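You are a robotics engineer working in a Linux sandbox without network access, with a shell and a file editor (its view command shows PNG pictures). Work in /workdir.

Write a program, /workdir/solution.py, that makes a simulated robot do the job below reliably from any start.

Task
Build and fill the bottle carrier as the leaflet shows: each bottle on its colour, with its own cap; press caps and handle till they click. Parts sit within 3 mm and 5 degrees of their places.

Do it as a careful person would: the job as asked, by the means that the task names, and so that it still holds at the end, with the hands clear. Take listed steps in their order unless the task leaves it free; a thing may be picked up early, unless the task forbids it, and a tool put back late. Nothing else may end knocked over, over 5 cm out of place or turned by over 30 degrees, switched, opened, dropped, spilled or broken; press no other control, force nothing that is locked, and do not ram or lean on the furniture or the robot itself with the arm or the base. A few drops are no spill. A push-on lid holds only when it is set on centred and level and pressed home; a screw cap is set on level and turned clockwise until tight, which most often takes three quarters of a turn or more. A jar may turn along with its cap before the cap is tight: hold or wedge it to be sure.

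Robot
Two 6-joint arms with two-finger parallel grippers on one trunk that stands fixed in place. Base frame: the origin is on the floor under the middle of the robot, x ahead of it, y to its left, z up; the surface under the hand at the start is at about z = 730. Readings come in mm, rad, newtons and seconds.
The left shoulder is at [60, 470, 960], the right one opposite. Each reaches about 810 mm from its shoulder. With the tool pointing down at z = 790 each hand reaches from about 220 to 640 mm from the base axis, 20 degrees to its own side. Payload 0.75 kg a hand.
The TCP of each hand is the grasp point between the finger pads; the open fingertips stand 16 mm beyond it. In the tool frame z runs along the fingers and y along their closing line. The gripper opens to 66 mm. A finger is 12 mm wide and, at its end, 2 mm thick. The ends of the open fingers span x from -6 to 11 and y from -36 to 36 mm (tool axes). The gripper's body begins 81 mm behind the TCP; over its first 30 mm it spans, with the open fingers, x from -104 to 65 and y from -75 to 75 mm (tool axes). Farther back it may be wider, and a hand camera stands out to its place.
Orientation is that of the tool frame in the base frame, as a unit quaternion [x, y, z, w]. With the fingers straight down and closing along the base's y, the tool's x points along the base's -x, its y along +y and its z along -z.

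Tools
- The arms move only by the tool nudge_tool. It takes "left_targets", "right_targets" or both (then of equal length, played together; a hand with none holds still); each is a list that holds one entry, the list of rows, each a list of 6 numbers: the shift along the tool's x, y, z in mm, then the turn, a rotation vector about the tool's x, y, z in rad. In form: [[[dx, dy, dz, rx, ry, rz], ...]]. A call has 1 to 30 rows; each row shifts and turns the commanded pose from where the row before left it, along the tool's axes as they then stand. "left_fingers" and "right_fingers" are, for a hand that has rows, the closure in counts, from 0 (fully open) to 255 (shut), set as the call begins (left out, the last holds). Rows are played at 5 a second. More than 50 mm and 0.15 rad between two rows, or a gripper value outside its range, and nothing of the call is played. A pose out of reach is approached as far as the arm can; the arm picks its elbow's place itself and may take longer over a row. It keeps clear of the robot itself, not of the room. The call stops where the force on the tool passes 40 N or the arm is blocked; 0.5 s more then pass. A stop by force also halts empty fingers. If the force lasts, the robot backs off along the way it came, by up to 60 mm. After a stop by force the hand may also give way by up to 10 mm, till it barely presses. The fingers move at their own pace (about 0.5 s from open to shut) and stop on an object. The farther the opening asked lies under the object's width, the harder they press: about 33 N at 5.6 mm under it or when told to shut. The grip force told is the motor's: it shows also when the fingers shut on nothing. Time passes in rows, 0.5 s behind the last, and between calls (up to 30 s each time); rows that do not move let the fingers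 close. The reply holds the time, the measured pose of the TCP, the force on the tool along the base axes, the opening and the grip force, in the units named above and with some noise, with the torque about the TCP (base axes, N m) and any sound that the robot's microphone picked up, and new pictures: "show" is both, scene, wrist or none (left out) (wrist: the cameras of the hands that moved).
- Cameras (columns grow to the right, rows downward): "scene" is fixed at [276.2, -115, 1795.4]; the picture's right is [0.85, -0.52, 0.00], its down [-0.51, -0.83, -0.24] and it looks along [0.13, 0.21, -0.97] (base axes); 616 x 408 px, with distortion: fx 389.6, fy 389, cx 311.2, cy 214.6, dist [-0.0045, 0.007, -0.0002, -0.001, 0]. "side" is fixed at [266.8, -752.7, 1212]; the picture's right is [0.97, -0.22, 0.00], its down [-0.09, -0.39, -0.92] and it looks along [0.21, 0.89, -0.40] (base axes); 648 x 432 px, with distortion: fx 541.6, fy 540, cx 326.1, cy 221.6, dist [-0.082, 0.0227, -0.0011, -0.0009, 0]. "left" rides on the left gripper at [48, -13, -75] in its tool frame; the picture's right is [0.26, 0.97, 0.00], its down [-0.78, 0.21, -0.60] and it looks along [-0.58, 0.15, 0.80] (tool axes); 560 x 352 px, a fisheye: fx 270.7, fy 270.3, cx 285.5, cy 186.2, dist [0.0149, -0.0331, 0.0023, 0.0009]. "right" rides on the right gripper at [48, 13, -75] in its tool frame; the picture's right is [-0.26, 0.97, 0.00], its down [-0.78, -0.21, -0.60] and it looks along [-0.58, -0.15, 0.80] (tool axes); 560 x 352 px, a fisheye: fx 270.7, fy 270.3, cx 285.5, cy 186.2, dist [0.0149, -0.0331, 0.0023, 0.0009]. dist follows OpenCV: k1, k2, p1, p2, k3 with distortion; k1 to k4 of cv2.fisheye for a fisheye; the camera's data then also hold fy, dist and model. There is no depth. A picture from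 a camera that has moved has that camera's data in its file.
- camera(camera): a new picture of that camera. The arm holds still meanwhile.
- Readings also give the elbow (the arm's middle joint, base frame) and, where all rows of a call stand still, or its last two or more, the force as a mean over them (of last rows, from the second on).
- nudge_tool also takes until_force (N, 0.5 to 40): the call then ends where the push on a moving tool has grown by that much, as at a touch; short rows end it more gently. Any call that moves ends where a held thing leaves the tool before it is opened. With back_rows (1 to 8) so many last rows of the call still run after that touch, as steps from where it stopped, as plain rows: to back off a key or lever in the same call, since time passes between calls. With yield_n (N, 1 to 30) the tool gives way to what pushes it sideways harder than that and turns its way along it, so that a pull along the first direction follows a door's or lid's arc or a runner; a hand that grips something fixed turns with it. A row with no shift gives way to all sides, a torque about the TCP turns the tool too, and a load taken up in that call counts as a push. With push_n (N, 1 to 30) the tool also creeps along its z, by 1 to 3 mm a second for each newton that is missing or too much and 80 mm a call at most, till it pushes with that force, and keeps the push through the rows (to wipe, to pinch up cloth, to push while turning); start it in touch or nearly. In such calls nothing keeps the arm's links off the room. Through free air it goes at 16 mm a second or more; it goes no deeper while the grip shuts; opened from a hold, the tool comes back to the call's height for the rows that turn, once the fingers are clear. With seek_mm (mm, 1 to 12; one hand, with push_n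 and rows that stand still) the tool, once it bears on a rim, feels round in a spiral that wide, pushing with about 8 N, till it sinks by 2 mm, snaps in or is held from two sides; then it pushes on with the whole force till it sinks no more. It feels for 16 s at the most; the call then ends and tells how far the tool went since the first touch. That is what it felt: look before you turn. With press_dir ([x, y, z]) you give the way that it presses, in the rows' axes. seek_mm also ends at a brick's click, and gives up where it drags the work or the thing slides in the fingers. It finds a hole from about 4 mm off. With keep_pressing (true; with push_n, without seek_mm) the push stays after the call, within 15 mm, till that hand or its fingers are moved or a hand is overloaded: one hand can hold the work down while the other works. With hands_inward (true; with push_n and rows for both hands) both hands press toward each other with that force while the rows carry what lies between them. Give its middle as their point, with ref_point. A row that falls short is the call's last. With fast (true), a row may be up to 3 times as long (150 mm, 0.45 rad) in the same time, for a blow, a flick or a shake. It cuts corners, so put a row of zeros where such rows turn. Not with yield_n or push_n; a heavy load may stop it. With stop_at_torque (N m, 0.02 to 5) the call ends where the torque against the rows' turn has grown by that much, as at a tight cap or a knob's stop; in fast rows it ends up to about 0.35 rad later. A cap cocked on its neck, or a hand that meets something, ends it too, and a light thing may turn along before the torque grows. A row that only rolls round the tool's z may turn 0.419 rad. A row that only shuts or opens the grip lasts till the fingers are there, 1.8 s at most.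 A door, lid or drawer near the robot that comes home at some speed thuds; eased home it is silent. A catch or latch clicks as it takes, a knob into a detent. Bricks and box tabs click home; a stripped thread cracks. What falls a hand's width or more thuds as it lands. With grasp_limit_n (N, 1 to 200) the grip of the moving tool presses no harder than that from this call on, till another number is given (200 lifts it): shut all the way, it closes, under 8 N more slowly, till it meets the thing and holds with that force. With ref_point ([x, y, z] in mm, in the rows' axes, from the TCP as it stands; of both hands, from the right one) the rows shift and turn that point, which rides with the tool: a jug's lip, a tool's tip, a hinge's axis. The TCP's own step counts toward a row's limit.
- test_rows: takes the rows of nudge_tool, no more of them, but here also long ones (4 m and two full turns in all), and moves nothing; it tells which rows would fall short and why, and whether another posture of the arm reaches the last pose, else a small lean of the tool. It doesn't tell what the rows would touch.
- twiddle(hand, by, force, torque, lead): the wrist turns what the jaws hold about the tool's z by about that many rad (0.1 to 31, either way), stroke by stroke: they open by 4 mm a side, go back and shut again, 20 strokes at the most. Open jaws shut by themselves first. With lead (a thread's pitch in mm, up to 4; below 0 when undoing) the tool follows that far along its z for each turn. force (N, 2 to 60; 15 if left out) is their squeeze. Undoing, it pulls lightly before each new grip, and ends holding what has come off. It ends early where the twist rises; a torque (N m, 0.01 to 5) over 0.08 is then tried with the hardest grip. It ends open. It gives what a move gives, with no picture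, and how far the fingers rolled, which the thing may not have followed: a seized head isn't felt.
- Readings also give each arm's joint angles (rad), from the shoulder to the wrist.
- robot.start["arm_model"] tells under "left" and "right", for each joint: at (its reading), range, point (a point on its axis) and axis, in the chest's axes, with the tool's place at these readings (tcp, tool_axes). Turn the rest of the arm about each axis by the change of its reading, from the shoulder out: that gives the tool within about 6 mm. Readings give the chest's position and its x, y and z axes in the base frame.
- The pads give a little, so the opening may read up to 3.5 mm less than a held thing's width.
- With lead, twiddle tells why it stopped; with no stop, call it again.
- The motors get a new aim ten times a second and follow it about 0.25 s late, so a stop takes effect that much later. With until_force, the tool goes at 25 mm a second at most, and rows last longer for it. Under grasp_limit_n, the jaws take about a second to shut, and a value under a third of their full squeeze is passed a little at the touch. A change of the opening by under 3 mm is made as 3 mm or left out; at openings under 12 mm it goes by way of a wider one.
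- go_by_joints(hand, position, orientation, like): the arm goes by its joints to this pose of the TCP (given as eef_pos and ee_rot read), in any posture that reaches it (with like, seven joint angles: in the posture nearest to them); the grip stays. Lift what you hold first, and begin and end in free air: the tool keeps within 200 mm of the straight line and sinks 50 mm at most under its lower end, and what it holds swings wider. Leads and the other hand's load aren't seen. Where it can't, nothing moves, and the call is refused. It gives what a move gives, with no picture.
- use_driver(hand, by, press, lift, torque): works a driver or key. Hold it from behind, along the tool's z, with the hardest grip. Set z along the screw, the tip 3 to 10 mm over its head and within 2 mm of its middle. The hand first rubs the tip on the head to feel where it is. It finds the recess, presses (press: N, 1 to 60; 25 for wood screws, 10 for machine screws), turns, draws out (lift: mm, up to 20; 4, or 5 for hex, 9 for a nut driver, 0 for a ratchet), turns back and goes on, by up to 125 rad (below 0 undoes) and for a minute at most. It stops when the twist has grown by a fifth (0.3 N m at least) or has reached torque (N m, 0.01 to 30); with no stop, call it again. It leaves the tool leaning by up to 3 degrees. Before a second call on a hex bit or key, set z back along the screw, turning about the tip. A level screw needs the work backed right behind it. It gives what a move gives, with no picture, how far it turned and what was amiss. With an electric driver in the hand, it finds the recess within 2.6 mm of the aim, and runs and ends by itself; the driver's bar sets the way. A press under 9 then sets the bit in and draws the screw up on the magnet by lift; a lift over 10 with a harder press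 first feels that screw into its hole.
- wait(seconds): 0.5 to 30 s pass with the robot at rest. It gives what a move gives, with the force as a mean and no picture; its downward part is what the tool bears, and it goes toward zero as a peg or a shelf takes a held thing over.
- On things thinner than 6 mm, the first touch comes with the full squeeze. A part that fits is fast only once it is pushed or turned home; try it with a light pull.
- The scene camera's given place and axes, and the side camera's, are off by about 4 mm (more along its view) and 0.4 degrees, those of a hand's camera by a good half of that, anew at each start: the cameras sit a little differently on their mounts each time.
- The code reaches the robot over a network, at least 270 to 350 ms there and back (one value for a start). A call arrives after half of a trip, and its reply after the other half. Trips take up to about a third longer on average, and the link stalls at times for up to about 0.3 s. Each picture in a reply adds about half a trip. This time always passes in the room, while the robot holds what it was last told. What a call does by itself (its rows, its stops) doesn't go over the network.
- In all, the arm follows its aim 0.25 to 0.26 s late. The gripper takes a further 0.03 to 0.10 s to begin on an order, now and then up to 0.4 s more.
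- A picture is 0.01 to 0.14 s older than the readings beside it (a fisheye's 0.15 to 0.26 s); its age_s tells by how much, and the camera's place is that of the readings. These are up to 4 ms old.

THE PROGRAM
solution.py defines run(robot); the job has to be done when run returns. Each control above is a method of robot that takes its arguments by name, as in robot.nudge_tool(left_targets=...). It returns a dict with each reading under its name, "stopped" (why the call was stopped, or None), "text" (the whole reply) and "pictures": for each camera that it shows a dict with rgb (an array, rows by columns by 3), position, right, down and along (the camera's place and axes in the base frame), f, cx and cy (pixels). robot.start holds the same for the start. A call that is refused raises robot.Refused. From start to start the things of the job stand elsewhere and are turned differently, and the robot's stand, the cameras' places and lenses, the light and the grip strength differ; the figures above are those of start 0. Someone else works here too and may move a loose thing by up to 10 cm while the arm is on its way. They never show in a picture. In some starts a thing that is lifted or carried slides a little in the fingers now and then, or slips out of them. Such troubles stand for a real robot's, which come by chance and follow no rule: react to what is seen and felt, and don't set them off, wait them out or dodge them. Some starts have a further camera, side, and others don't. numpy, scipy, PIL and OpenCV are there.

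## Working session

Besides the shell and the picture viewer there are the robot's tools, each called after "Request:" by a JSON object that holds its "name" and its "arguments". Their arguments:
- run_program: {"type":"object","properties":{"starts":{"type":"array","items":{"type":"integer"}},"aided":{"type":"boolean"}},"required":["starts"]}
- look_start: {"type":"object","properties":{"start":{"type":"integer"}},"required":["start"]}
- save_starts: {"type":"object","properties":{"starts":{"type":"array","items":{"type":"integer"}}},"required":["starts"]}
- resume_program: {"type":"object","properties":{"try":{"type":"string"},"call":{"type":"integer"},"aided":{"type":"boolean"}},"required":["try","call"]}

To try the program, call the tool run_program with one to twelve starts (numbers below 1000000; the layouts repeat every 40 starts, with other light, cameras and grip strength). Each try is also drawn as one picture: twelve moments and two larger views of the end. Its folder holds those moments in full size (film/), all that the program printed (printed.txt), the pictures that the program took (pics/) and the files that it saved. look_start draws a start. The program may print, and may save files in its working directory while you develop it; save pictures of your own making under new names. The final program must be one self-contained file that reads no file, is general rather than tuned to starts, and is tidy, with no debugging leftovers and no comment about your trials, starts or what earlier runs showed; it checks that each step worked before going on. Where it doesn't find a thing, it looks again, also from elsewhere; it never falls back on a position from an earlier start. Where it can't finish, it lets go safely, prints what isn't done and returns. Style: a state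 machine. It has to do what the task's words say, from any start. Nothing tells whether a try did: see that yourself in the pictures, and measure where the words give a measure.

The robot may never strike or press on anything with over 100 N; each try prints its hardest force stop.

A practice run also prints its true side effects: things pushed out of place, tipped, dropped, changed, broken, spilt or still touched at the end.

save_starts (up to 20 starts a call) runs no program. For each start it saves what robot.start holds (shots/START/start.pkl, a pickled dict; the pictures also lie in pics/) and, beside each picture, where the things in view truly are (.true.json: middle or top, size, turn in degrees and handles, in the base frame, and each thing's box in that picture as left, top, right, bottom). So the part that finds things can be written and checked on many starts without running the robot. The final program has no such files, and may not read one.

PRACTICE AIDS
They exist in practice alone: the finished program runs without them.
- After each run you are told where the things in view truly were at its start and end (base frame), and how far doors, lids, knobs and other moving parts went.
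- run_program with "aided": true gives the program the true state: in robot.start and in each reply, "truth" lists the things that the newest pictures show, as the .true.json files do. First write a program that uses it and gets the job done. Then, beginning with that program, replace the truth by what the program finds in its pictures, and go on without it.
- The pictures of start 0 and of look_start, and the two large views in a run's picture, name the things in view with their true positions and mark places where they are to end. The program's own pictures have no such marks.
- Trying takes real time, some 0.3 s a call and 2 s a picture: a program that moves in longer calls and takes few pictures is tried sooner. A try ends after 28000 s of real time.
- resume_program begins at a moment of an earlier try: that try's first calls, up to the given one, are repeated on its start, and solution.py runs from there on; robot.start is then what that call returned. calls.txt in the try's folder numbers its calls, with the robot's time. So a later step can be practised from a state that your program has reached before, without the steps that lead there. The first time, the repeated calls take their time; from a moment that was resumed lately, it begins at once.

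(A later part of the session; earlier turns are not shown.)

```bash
        except Setback as setback:
            print(f"{self.state}: {setback}")
            self.state = "stop"

    # ------------------------------------------------------------------------------------------ moving

    def other(self, arm):
        return self.right if arm is self.left else self.left

    def room_for(self, arm, poses, width=None, skip=()):
        """The clearance of the hand and what it carries at each of the poses."""
        movers = [(arm.hand.shape if width is None else gripper_shape(width), np.eye(4))]
        if arm.load and arm.load not in skip:
            movers.append((arm.load.shape, arm.load.local))
        return self.belief.clearance(movers, poses, (arm.hand, arm.load, *skip))

    def travel(self, arm, goal):
        """Takes the hand to the goal, over whatever is in between."""
        start = arm.pose()
        wanted = min(18, *self.room_for(arm, [start, goal]) - 2)
        routes = [[goal]] + [[arm.raised(start, height), arm.raised(goal, height), goal]
                             for height in max(start[2, 3], goal[2, 3]) + np.arange(0, 260, 20)]
        for route in routes:
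            crossing = arm.between(*(route[:2] if route[1:] else (start, goal)), 20)
            needed = 18 if gap(start, goal)[0] > 70 else wanted
            if self.room_for(arm, crossing).min() >= needed:
                return arm.move(*route)
        raise Setback(f"the {arm.name} arm has no free way")

    def facing(self, arm, target, yaw, elevation, distance):
        """The pose in which the hand's camera looks at the target, past the tips of the fingers."""
        tool = pointing((0, 0, 0), yaw, 71 - elevation)
        sight = apply(turn("z", yaw) @ turn("y", elevation), (distance, 0, 0))
        return shift(*(target - sight - apply(tool, arm.camera.local[:3, 3]))) @ tool

    def park(self, arm):
        self.travel(arm, pointing((300, 330 * arm.side, 1000), -30 * arm.side))

    def watch(self, arm, target, yaw, elevation, distance):
        """Points the hand's camera at the target, from as near to this side as the arm has room."""
        for extra, swing in product((0, 40, 80), (0, -15, 15, -30, 30, -50, 50)):
            pose = self.facing(arm, target, yaw + swing, elevation, distance + extra)
            if arm.strain(pose) < 2 and self.room_for(arm, [pose])[0] > 30:
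                if gap(arm.pose(), pose)[0] > 25 or gap(arm.pose(), pose)[1] > 8:
                    self.travel(arm, pose)
                return True
        return False

    # ------------------------------------------------------------------------------------------ seeing

    def look(self, *arms):
        """Takes pictures, and fits the trays and the carrier in them to keep the arms calibrated."""
        views = [arm.view() for arm in arms]
        for body in (self.carrier, self.kit, self.tray):
            if body.known:
                self.track(body, views, STIR / 8)
        return views

    def track(self, body, views, doubt, about=(0, 0, 0)):
        """Fits the body near its believed pose, allowing it more and more of a move. None if it is out of view."""
        saved = self.belief.save()
        for scale, least in ((1, 0.62), (4, 0.62), (12, 0.62), (1, 0.45)):
            body.loosen(scale * doubt, about)
            quality = self.belief.observe(body, views, least)
            if quality is not None and quality >= least:
                return True
            self.belief.restore(saved)
            if quality is None:
                return None
        return False

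    def floor_at(self, point):
        """The height of the tray's floor or the table under a point."""
        for tray in (self.kit, self.tray):
            if tray.known and tray.shape.distance(apply(inv(tray.pose()), [(*point[:2], TABLE + 3)]))[0] < 0:
                return TABLE + TRAY_FLOOR
        return TABLE

    def search(self, body, view, poses, least=0.6):
        """Looks for the body all over a picture."""
        before, best = self.belief.save(), (least, None)
        body.local = None
        cleared = self.belief.save()
        for pose in self.belief.candidates(body, view, poses, 3):
            round_part = isinstance(body, Round)
            if round_part:
                if self.carrier.known and self.carrier.shape.distance(apply(inv(self.carrier.pose()) @ pose,
                                                                           [(0, 0, 2)]))[0] < 10:
                    continue
                pose = upright(pose, self.floor_at(pose[:3, 3]))
            doubt = spread(60, 0.3 if self.tray.known or not round_part else 3, 0.05, 0 if round_part else 20)
            self.belief.discover(body, view, pose, doubt)
            quality = self.belief.observe(body, [view], least) or 0
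            if quality > best[0]:
                best = quality, self.belief.save()
            self.belief.restore(cleared)
        self.belief.restore(best[1] or before)
        return best[1] is not None

    def take_stock(self, view):
        """Refines what is known with this picture and looks in it for what is not."""
        for body in (self.carrier, self.kit, *self.boards, self.tray, *self.bottles, *self.caps):
            if body.known:
                self.belief.observe(body, [view], 0.6)
        if not self.carrier.known:
            self.search(self.carrier, view, grid((260, 720), (-220, 300), 10, [TABLE], range(0, 360, 10)))
        if not self.kit.known and self.search(self.kit, view, grid((380, 720), (-460, -40), 10, [TABLE],
                                                                   range(-130, -45, 5))):
            places = (0, 0), (-45, -55), (-45, -110), (78, -85), (0, 54.5)
            for part, place in zip((*self.boards, self.handle), places):
                doubt = spread(1, 0.3, 1, 0.7) + ([0, 0, 0, 0.03, -0.01, 0] if part is self.handle else np.zeros(6))
                part.reset(self.kit, shift(*place, TRAY_FLOOR), doubt)
            for part in (*self.boards, self.handle):
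                self.belief.observe(part, [view], 0.6)
        for bottle in self.bottles:
            if not bottle.known:
                self.search(bottle, view, grid((220, 740), (60, 640), 6, [TABLE + 4]))
        if not self.tray.known and all(bottle.known for bottle in self.bottles):
            places = np.array([bottle.pose()[:3, 3] for bottle in self.bottles])
            self.tray.reset(None, shift(places[:, 0].max() - 93, np.median(places[:, 1]), TABLE), spread(9, 0, 0, 3))
            if (self.belief.observe(self.tray, [view], 0.5) or 0) < 0.5:
                self.tray.local = None
        for cap in self.caps:
            if not cap.known and cap.home.known:
                self.search(cap, view, grid((200, 720), (0, 640), 4, [TABLE + 3]))

    # ------------------------------------------------------------------------------------------ states

    def wake(self):
        """Learns where each camera sits on its hand, from the fingers in its picture."""
        for arm in self.arms:
            arm.anchor()
            arm.move(arm.raised(arm.pose(), 1000))
            self.park(arm)
            arm.fingers(Arm.OPEN)
            self.belief.observe(arm.hand, [arm.view()])
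        return "survey"

    def survey(self):
        """Finds the carrier, both trays and all parts."""
        things = (self.carrier, self.kit, self.tray, *self.parts)
        stations = [(self.left, (510, 60), -25, 68, 350), (self.left, (560, 350), 0, 62, 350),
                    (self.left, (380, 330), 0, 88, 400), (self.right, (520, -230), 20, 65, 330),
                    (self.right, (500, 20), 60, 50, 330), (self.left, (400, 180), -50, 80, 350),
                    (self.left, (420, 480), 20, 80, 350), (self.left, (600, 330), -30, 55, 280),
                    (self.left, (280, 330), -60, 80, 350), (self.left, (600, 60), -45, 55, 330)]
        for number, (arm, target, yaw, elevation, distance) in enumerate(stations):
            if number == 3:
                self.park(self.left)
            if number == 5:
                if all(thing.known for thing in things):
                    break
                self.park(self.right)
            if self.watch(arm, np.array([*target, TABLE + 20]), yaw, elevation, distance):
                self.take_stock(arm.view())
        missing = [thing.name for thing in things if not thing.known]
        if not self.carrier.known:
            raise Setback("not found: " + ", ".join(missing))
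        return "draw"

    def plan_drag(self):
        """Poses along which the carrier slides, clear of the other things, to where both arms reach it."""
        cells = np.stack(np.meshgrid(np.arange(100, 900, 4.0), np.arange(-400, 500, 4.0)), -1)
        points = np.c_[cells.reshape(-1, 2), np.full(cells.size // 2, TABLE + 10)]
        taken = np.zeros(len(points), bool)
        for body in self.belief.solids((self.carrier, self.left.hand, self.right.hand)):
            taken |= body.shape.distance(apply(inv(body.pose()), points)) < 3
        free = (~taken).reshape(cells.shape[:2]).astype(np.uint8)
        room = 4 * (cv2.distanceTransform(free, cv2.DIST_L2, 5) - cv2.distanceTransform(1 - free, cv2.DIST_L2, 5))
        outline = np.array([complex(x, y) for x, y, _ in field((-102, 102), (-72, 72), 0, (9, 7))]
                           + [120, -120, -28 - 81j, 28 - 81j])
        pose = self.carrier.pose()
        start = np.array([*pose[:2, 3], heading(pose[:3, 0])])
        blend = np.array([np.interp(np.linspace(0, 3, 37), range(4), corner) for corner in np.eye(4)]).T
        best = np.inf, None
        for goal_yaw in start[2] + wrap(np.array([-90, 90]) - start[2]):
            mean = np.linspace(start, [*WORK_PLACE, goal_yaw], 4)
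            width = np.array([(0, 0, 0), (50, 50, 30), (50, 50, 30), (12, 25, 2)], float)
            for _ in range(14):
                draws = mean + width * self.belief.random.standard_normal((400, 4, 3))
                paths = blend @ draws
                feet = paths[..., :1] + 1j * paths[..., 1:2] + np.exp(1j * np.radians(paths[..., 2:])) * outline
                gaps = sample(room, (np.stack([feet.real, feet.imag], -1).reshape(400, -1, 2) - cells[0, 0]) / 4)
                crowding = np.maximum(0, 24 - gaps.reshape(feet.shape).min(2)) ** 2
                cost = (norm(np.diff(draws, axis=1) * [1, 1, 1.5], axis=2).sum(1) + 4 * crowding.mean(1)
                        + crowding.max(1) + 2 * crowding[:, -1]
                        + (((draws[:, -1] - [*WORK_PLACE, goal_yaw]) / [1.5, 2.5, 0.3]) ** 2).sum(1))
                elite = draws[np.argsort(cost)[:25]]
                mean, width = elite.mean(0), 0.7 * elite.std(0) + 0.4 * width
                if cost.min() < best[0]:
                    best = cost.min(), paths[cost.argmin()]
        return [shift(x, y, TABLE) @ turn("z", yaw) for x, y, yaw in best[1]]

    def draw(self):
        """Draws the carrier in by one of its walls, in as many goes as the arms need."""
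        carrier, path = self.carrier, self.plan_drag()
        distance, angle = gap(carrier.pose(), path[-1])
        if distance < 22 and angle < 8:
            return "calibrate"
        self.draws += 1
        if self.draws > 6:
            raise Setback("the carrier cannot be drawn in")
        spots = [(x, y * (WALL_Y + WALL / 2), 0) for x in (-64, 64) for y in (-1, 1)]
        spots += [(x * (WALL_X + WALL / 2), y, 90) for x in (-1, 1) for y in (-36, 36)]
        options = []
        for arm, (x, y, yaw), flip, tilt in product(self.arms, spots, (0, 180), (0, 15, 28, 40, 50)):
            hold = fingertips((x, y, WALL_TOP - 20), yaw + flip, tilt)
            if np.isfinite(arm.strain(path[0] @ hold) + arm.strain(shift(z=50) @ path[0] @ hold)):
                strains, rolls = [], [arm.joints(path[0] @ hold)[5]]
                for pose in path:
                    rolls.append(arm.joints(pose @ hold)[5])
                    if not np.isfinite(strain := arm.strain(pose @ hold)) or abs(rolls[-1] - rolls[-2]) > 1:
                        break
                    strains.append(strain)
                options.append((len(strains) - tilt / 25 - max(strains), len(strains), arm, hold))
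        best = 0, 0, None, None
        for merit, count, arm, hold in sorted(options, key=lambda option: -option[0]):
            if merit > best[0]:
                poses = [pose @ hold for pose in path[:count]]
                tight = np.flatnonzero(self.room_for(arm, poses, 40, (carrier, self.other(arm).hand)) < 12)
                free = tight[0] if len(tight) else count
                if merit - count + free > best[0]:
                    best = merit - count + free, free, arm, hold
        _, count, arm, hold = best
        if count < 3:
            raise Setback("no wall of the carrier is within reach")
        self.park(self.other(arm))
        arm.fingers(40)
        if not self.close_in(arm, carrier, hold, STIR):
            self.back_off(arm, 60)
            self.find_carrier()
            return "draw"
        if gap(carrier.pose(), path[0])[0] > 12:
            self.back_off(arm, 60)
            return "draw"
        arm.fingers(0)
        if arm.width > WALL - 4:
            carrier.attach(arm.hand)
            for stretch in np.array_split(np.arange(1, count), -(-count // 13)):
                arm.move(*[shift(z=1) @ path[i] @ inv(carrier.local) for i in stretch], step=20, free=False)
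            carrier.attach(None)
        carrier.reset(None, upright(carrier.pose(), TABLE), spread(5, 0.1, 0.05, 3))
        arm.fingers(30)
        self.back_off(arm, 70)
        arm.fingers(Arm.OPEN)
        self.find_carrier(arm)
        return "draw"

    def find_carrier(self, first=None):
        for arm in [first] * bool(first) + self.arms:
            target = self.carrier.pose()[:3, 3]
            if self.room_for(self.other(arm), [self.other(arm).pose()]) is not None and arm is not first:
                self.park(self.other(arm))
            if self.watch(arm, target, heading(target - arm.linkage.shoulder), 62, 260):
                view = arm.view()
                if self.track(self.carrier, [view], STIR) or self.search(
                        self.carrier, view, grid((220, 720), (-220, 300), 10, [TABLE], range(0, 360, 10))):
                    return
        raise Setback("the carrier is not to be found")

    def calibrate(self):
        """Lets each arm see the carrier in several postures, which settles the offsets of its joints."""
        for arm in self.arms:
            self.park(self.other(arm))
            arm.fingers(Arm.OPEN)
            target = self.carrier.pose()[:3, 3] + [0, 0, 20]
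            ahead = heading(target - arm.linkage.shoulder)
            for swing, elevation, distance in ((0, 60, 200), (60, 65, 210), (-60, 65, 210)):
                if self.watch(arm, target, ahead + swing, elevation, distance):
                    self.belief.observe(arm.hand, self.look(arm))
        return "choose"

    def close_in(self, arm, body, hold, doubt):
        """Brings the open fingers round the body, looking on the way. False if it is not where it was."""
        for distance in (75, 28, 0):
            grasp = body.pose() @ hold
            retreat = unit(np.array([0, 0, 1.0]) - grasp[:3, 2])
            if distance == 75:
                self.travel(arm, arm.raised(shift(*(distance * retreat)) @ grasp, 0))
            elif distance:
                arm.move(shift(*(distance * retreat)) @ grasp)
            else:
                arm.settle(grasp, 1.0)
            if not self.track(body, self.look(arm), doubt) or gap(body.pose() @ hold, grasp)[0] > 15:
                return False
        if gap(arm.pose(), body.pose() @ hold)[0] > 1.5:
            arm.settle(body.pose() @ hold, 1.0)
        return True

    def back_off(self, arm, height):
        arm.move(arm.raised(arm.pose(), arm.pose()[2, 3] + height))

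    def plan_grasp(self, part):
        """The hold and the turn at the seat that leave the hand most room. Returns that room."""
        arm, skip = part.arm, (part, self.other(part.arm).hand)

        def best(poses):
            strains = np.array([max(arm.strain(pose), arm.strain(shift(z=part.lift) @ pose)) for pose in poses])
            rooms = np.full(len(poses), -np.inf)
            within = np.flatnonzero(np.isfinite(strains))
            if len(within):
                rooms[within] = self.room_for(arm, [poses[i] for i in within], part.opening, skip)
            choice = np.argmax(np.minimum(rooms, 7) - 3 * np.minimum(strains, 9))
            return rooms[choice], turn("z", part.turns[choice])

        found = -np.inf
        for hold in part.holds:
            room, spin = best([part.pose() @ turn("z", angle) @ hold for angle in part.turns])
            if room > found:
                there, respin = best([part.home.pose() @ part.seat @ turn("z", angle) @ hold for angle in part.turns])
                if min(room, there) > found:
                    found, part.hold, part.goal = min(room, there), spin @ hold, part.seat @ respin @ inv(spin)
            if found > 2.5:
                break
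        return found

    def choose(self):
        """Picks the next part, in the order of the leaflet."""
        waiting = next((step for step in ([part for part in step if not part.done] for step in self.steps) if step), [])
        if not waiting:
            return "stop"
        shoulder = waiting[0].arm.linkage.shoulder
        if isinstance(waiting[0], Bottle):
            waiting.sort(key=lambda part: -norm(part.pose()[:3, 3] - shoulder))
        rooms = {}
        for part in waiting:
            rooms[part] = self.plan_grasp(part)
            if rooms[part] > 2.5:
                break
        self.part = max(rooms, key=rooms.get)
        if rooms[self.part] < 0:
            raise Setback(f"no room to take the {self.part.name}")
        return "grasp"

    def take_post(self, part):
        """Sends the other arm to watch the part's seat from the side."""
        watcher = self.other(part.arm)
        watcher.fingers(Arm.OPEN) if watcher.width < 60 else None
        middle = self.carrier.pose()[:3, 3]
        if isinstance(part, Round):
            self.watch(watcher, middle + [0, 0, 110], 75, 25, 280)
        elif isinstance(part, Plate):
            self.watch(watcher, part.place()[:3, 3] + [0, 0, 40], -50 if part.place()[0, 3] < middle[0] else -130,
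                       35, 210)
        else:
            self.watch(watcher, middle + [0, 0, 90 if part is self.handle else 60], -50, 35,
                       340 if part is self.handle else 270)

    def grasp(self):
        part, arm = self.part, self.part.arm
        part.attempts += 1
        if part.attempts > 5:
            raise Setback(f"the {part.name} does not go in")
        if norm((arm.pose() - self.other(arm).pose())[:2, 3]) < 330:
            self.park(arm)
        self.take_post(part)
        arm.fingers(part.opening)
        if not self.close_in(arm, part, part.hold, STIR * ([1, 1, 1, 1, 1, 0] if isinstance(part, Round) else 1)):
            raise Setback(f"the {part.name} has moved")
        arm.fingers(0, part.grip_force)
        if not part.width - 5 < arm.width < part.width + 3:
            raise Setback(f"the fingers missed the {part.name}")
        part.attach(arm.hand)
        part.loosen(part.shake / 2, part.hold[:3, 3])
        arm.load = part
        arm.move(shift(z=part.lift) @ arm.pose(), step=20)
        return "carry"

    def tool_at(self, part, pose):
        """The pose of the hand that has the part at this pose relative to its seat."""
        return part.place() @ pose @ inv(part.local)

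    def carry(self):
        """Takes the part to just over its seat, finding with both cameras how it sits in the fingers."""
        part, arm = self.part, self.part.arm
        for number, pose in enumerate(part.looks()):
            if number == 0:
                self.travel(arm, self.tool_at(part, pose))
            else:
                arm.settle(self.tool_at(part, pose), 1.0, part.local[:3, 3])
            views = self.look(*self.arms)
            if part.home is not self.carrier:
                self.track(part.home, views, STIR * [0.3, 0.3, 0, 0, 0, 0])
            if not self.track(part, views, part.shake / (3 if number else 1), apply(inv(part.local), (2.5, 0, 15))):
                raise Setback(f"the {part.name} is not seen in the fingers")
        arm.settle(self.tool_at(part, pose), 0.6, part.local[:3, 3])
        return "insert"

    def insert(self):
        """Lowers the part in short steps, till it is down or bears on something."""
        part, arm = self.part, self.part.arm
        for pose in part.way_in():
            aim = self.tool_at(part, pose)
            arm.move(aim, step=8, free=False)
            if arm.pose()[2, 3] - aim[2, 3] > 2:
                break
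        self.carrier.loosen(STIR)
        return "release"

    def release(self):
        part, arm = self.part, self.part.arm
        arm.fingers(min(part.opening, part.width + 12))
        part.attach(part.home)
        arm.load = None
        self.back_off(arm, 60)
        views = self.look(*self.arms)
        self.track(part, views, part.shake)
        return "press" if part.clicks else "check"

    def press(self):
        """Presses on the middle of the part, harder and harder till it clicks."""
        part, arm = self.part, self.part.arm
        arm.fingers(40 if part is self.handle else 16)
        top = apply(part.pose(), (0, 0, part.top))
        yaws = heading(part.pose()[:3, 1]) + np.array([0, 180]) if part is self.handle else range(-180, 180, 15)
        options = [fingertips(top, yaw, tilt) for tilt in (0, 6, 12, 18) for yaw in yaws]
        aim = min(options, key=lambda pose: arm.strain(pose) + (180 - slant(pose)) / 10 + gap(pose, arm.pose())[1] / 200)
        self.travel(arm, shift(z=25) @ aim)
        arm.settle(shift(z=4) @ aim)
        clicks = arm.clicks
        for force in range(0, 34, 4):
            arm.move(shift(z=-1) @ aim, step=4, free=False, force=(0, 0, -force))
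            aim[2, 3] = min(aim[2, 3], arm.pose()[2, 3])
            if arm.clicks > clicks:
                part.clicked = True
                break
        arm.move(shift(z=3) @ arm.pose(), step=4, free=False)
        self.back_off(arm, 55)
        self.track(part, self.look(*self.arms), part.shake)
        return "check"

    def check(self):
        part = self.part
        part.done = True
        print(part.name, part.seated(), part.clicked, unscrew(part.error()) * [1, 1, 1, 57, 57, 57])
        return "choose"

    def stop(self):
        for arm in self.arms:
            arm.fingers(Arm.OPEN) if not arm.load else None
        return None


def run(robot):
    Job(robot).run()
EOF
cat > dev/wrap.py <<'EOF'


# ======== practice wrapper (not part of the final program)
import pickle, sys, os, time, io, traceback
np.set_printoptions(suppress=True,precision=1,linewidth=200)
RESUME=None; UNTIL=None
#OPTIONS
class Proxy:
    def __init__(s,robot):
        s.r=robot; s.start=robot.start; s.Refused=robot.Refused; s.log=[('start',{},robot.start)]; s.n=0; s.t=0
    def __getattr__(s,name):
        def f(**k):
            s.n+=1
            try: r=getattr(s.r,name)(**k)
            except s.Refused as e: print('   REFUSED',name,e); s.log.append((name,k,e)); raise
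            s.log.append((name,k,r)); s.t=r.get('time_s',s.t); s.last=r
            x=[l for l in r['text'].split('\n') if l and not l.startswith(('left_','right_','chest','time_s','left j','right j','stops so far'))] if name!='camera' else ''
            if x: print('   TXT',s.n,x)
            return r
        return f
def _d(M): return np.r_[M[:3,3],heading(M[:3,0]),slant(M)]
def _e(M): return unscrew(M)*[1,1,1,57.3,57.3,57.3]
PX=None; VIEWS=[]
_obs=Belief.observe
def _observe(self,body,views,least=0.45):
    b=body.pose().copy(); q=_obs(self,body,views,least)
    if q is not None: print(f'      obs {body.name} {[v.tag for v in views]} q={q:.2f}{"" if q>=least else " REJ"}',_e(inv(b)@body.pose()) if q>=least else '')
    return q
Belief.observe=_observe
def _flush():
    os.makedirs('ov',exist_ok=True)
    while VIEWS:
        v=VIEWS.pop(); im=cv2.resize(np.clip(v.image,0,255).astype(np.uint8)[...,::-1],None,fx=1.5,fy=1.5,interpolation=cv2.INTER_CUBIC)
        for b in v.camera.belief.solids():
            if b.name=='room': continue
            s=Sighting(v,b)
            if len(s.points):
                for u in (s.pixels(s.points)+.5)*1.5-.5: cv2.circle(im,tuple(np.round(u*16).astype(int)),11,(255,255,0),-1,cv2.LINE_AA,4)
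        cv2.imwrite(f'ov/{v.tag}.jpg',im,[1,88])
_vi=View.__init__
def _vinit(self,p,c):
    _vi(self,p,c); self.tag=f'{PX.n:04d}{c.name[0]}'
    if OVERLAY: VIEWS.append(self)
View.__init__=_vinit
OVERLAY=globals().get('OVERLAY',True)
_pl=Arm.play
def _play(self,rows,**o):
    _flush(); _pl(self,rows,**o)
    if o: print(f'   {PX.n} {self.name[0]} fingers',o.get(self.name+'_fingers'),'w',self.width,'F',PX.last[self.name+'_gripper_force'])
Arm.play=_play
_mv=Arm.move
def _move(self,*poses,**k):
    _flush(); _mv(self,*poses,**k); P=self.pose(); T=poses[-1]
    print(f'   {PX.n} {self.name[0]} t{PX.t:.0f} to',T[:3,3],'err',apply(P,(0,0,17))-apply(T,(0,0,17)),f'{gap(P,T)[1]:.1f}d F',np.array(PX.last[self.name+'_force']),k.get('force',''),'' if k.get('free',True) else 'c')
Arm.move=_move
class _P(pickle.Pickler):
    def persistent_id(s,o):
        if isinstance(o,Proxy): return 'robot'
        if isinstance(o,type) and o.__name__ in globals() and globals()[o.__name__] is o: return 'class:'+o.__name__
class _U(pickle.Unpickler):
    def persistent_load(s,i): return PX if i=='robot' else globals()[i[6:]]
def _load(path):
    old,n=_U(open(path,'rb')).load(); job=Job(PX); PX.n=n
    m={id(a):b for a,b in zip(old.belief.bodies,job.belief.bodies)}; m.update({id(a):b for a,b in zip(old.arms,job.arms)})
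    tr=lambda v: m.get(id(v),v)
    job.belief.cov=old.belief.cov; job.belief.random=old.belief.random
    for a,b in [*zip(old.belief.bodies,job.belief.bodies),*zip(old.arms,job.arms),(old,job)]:
        for k,v in vars(a).items():
            if k in('belief','robot','seat','holds','rim') or (k=='shape' and 'hand' not in a.name) or (a is old and isinstance(v,list) and k not in('log',)) : continue
            setattr(b,k,tr(v))
    return job
def run(robot):
    global PX
    real=sys.stdout; sys.stdout=open('out.txt','w',buffering=1); PX=Proxy(robot); t0=time.time(); job=None
    try:
        if RESUME:
            PX.start=pickle.load(open(os.path.dirname(RESUME)+'/start.pkl','rb')); job=_load(RESUME)
        else: job=Job(PX)
        os.makedirs('ck',exist_ok=True); pickle.dump(PX.start,open('ck/start.pkl','wb'))
        while job.state:
            _flush(); name=job.part.name if job.part else ''
            print(f'== {PX.n} {job.state} {name} t={PX.t:.0f} real={time.time()-t0:.0f} cpu={time.process_time():.0f}')
            if UNTIL and eval(UNTIL): break
            _P(open(f'ck/{PX.n:04d}_{job.state}.pkl','wb')).dump((job,PX.n))
            job.step()
        _flush()
    except Exception: traceback.print_exc(file=sys.stdout); traceback.print_exc(file=real)
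    finally:
        pickle.dump(PX.log,open('log.pkl','wb'))
        if job:
            for b in job.belief.solids(): print('END',b.name,_d(b.pose()))
            for a in job.arms: print('END',a.name,np.degrees(a.linkage.local),np.degrees(a.lags).round(2).tolist())
        sys.stdout=real
EOF
cat > dev/build.sh <<'EOF'
#!/bin/bash
# usage: dev/build.sh ["python options line"]
cd /workdir; cat src/*.py > solution.py; python - "$1" <<'PY'
import sys
open('solution.py','a').write(open('dev/wrap.py').read().replace('#OPTIONS',sys.argv[1] if len(sys.argv)>1 else ''))
PY
python -c "import ast;ast.parse(open('/workdir/solution.py').read())"
EOF
chmod +x dev/build.sh
cat > dev/fake.py <<'EOF'
"""Offline smoke test: kinematic robot with perfect truth, no pictures."""
from lib import *
import time
from geo import truth
def make(s):
    st=pickle.load(open(f'/workdir/shots/{s}/start.pkl','rb'))
    class Rb:
        start=st; Refused=KeyError
    job=Job(Rb); t=truth(s); g=lambda n:[x for x in t if n in x['name']]
    c=g('base')[0]; job.carrier.local=shift(*c['centre'][:2],730)@turn('z',c['yaw'])@shift(0,4.5)
    L=g('long')[0]; job.kit.local=shift(*L['centre'][:2],730)@turn('z',L['yaw'])
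    for p,xy in zip((*job.boards,job.handle),((0,0),(-45,-55),(-45,-110),(78,-85),(0,54.5))): p.parent=job.kit; p.local=shift(*xy,6)
    for b,cp,col in zip(job.bottles,job.caps,COLOURS):
        b.local=shift(*g(col+' juice bottle')[0]['centre'][:2],736); x=g(col+' juice cap')
        cp.local=shift(*x[0]['centre'][:2],x[0]['centre'][2]-8) if x else shift(300,400,730)
    d=job.bottles[1].local[:3,3]-job.bottles[3].local[:3,3]; job.tray.local=job.bottles[5].local@turn('z',heading(d)-90)@shift(-93,0,-6)
    for a in job.arms:
        def move(*poses,a=a,**k):
            for p in a.path(poses):
                if not np.isfinite(a.strain(p)): job.warn.append((job.state,job.part and job.part.name,a.name,np.degrees(a.joints(p)).round().tolist())); break
            a.linkage.angles=a.joints(poses[-1])
        def fingers(w,force=0,a=a):
            a.width=w if w else (job.part.width if job.part else WALL); a.hand.shape=gripper_shape(a.width)
        a.move=move; a.fingers=fingers; a.anchor=lambda:None; a.view=lambda:None
    job.belief.observe=lambda *a,**k:1.; job.take_stock=lambda v:None; job.warn=[]
    return job
if __name__=='__main__':
  for s in eval(sys.argv[1]):
    job=make(s); t=time.time(); out=[]; so=sys.stdout
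    while job.state:
        st=job.state
        if st=='check': job.part.done=True; job.part.local=job.part.goal.copy(); job.state='choose'; continue
        job.step()
        if st=='draw': out.append(str(desc(job.carrier.pose())[[0,1,3]].round()))
        if st=='choose' and job.state=='grasp': out.append(f"{job.part.name[:2]}{180-slant(job.part.hold):.0f}/{job.plan_grasp(job.part):.0f}")
    print(s,f'{time.time()-t:.0f}s',' '.join(out),job.warn[:3])
EOF
python dev/fake.py "[0,1,2]"
```

```text
0 7s [297.  17. -90.] [297.  17. -90.] lo52/3 sh0/6 sh0/6 na0/4 gr26/4 pu18/4 or18/4 ye8/3 re0/3 bl0/7 re0/4 or0/4 ye0/4 gr0/3 bl0/4 pu0/4 ha26/24 [('grasp', 'short divider', 'left', [-54.0, -4.0, 134.0, -28.0, 17.0, 38.0]), ('grasp', 'name plate', 'left', [-68.0, -3.0, 134.0, 25.0, 15.0, -33.0]), ('press', 'yellow cap', 'left', [-63.0, 55.0, 33.0, -0.0, 92.0, 117.0])]
1 7s [297.  17.  90.] [297.  17.  90.] lo52/3 sh0/6 sh0/6 na0/4 gr18/4 pu26/4 or18/4 ye0/3 re0/3 bl0/7 re0/4 or0/4 ye0/4 gr0/3 bl0/4 pu0/4 ha26/23 [('grasp', 'name plate', 'left', [-66.0, -2.0, 132.0, 19.0, 15.0, -25.0]), ('carry', 'name plate', 'right', [59.0, 49.0, 33.0, -4.0, 105.0, 148.0]), ('carry', 'name plate', 'right', [59.0, 72.0, 11.0, -4.0, 104.0, 148.0])]
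choose: no room to take the name plate
2 2s [283.  17. -91.] [283.  17. -91.] lo52/3 sh0/6 sh0/6 []
```

```bash
cd /workdir; ls; wc -l src/*.py dev/*
```

```text
dev
pics
runs
shots
solution.py
src
start0
view
     103 src/a_geometry.py
     266 src/b_shapes.py
     316 src/c_belief.py
     198 src/d_arm.py
     133 src/e_parts.py
     499 src/f_job.py
    1515 dev/_all.py
       7 dev/build.sh
      40 dev/c1.py
      41 dev/e2.py
      46 dev/e3.py
      27 dev/e4.py
      24 dev/e5.py
     176 dev/err5.pkl
      53 dev/exp_base.py
      36 dev/fake.py
      17 dev/fing.pkl
     155 dev/geo.py
      16 dev/lib.py
      57 dev/m1.py
      32 dev/m2.py
      28 dev/m3.py
      21 dev/m4.py
      28 dev/m5.py
      41 dev/m6.py
      11 dev/m7.py
      48 dev/m8.py
      25 dev/m9.py
      15 dev/mont.py
      16 dev/plot.py
       2 dev/poses1.pkl
       3 dev/poses2.pkl
       7 dev/poses4.pkl
    4773 dev/t1.pkl
      27 dev/t1.py
      16 dev/t2.py
      41 dev/t3.py
      16 dev/t4.py
      93 dev/wrap.py
    8968 total
```

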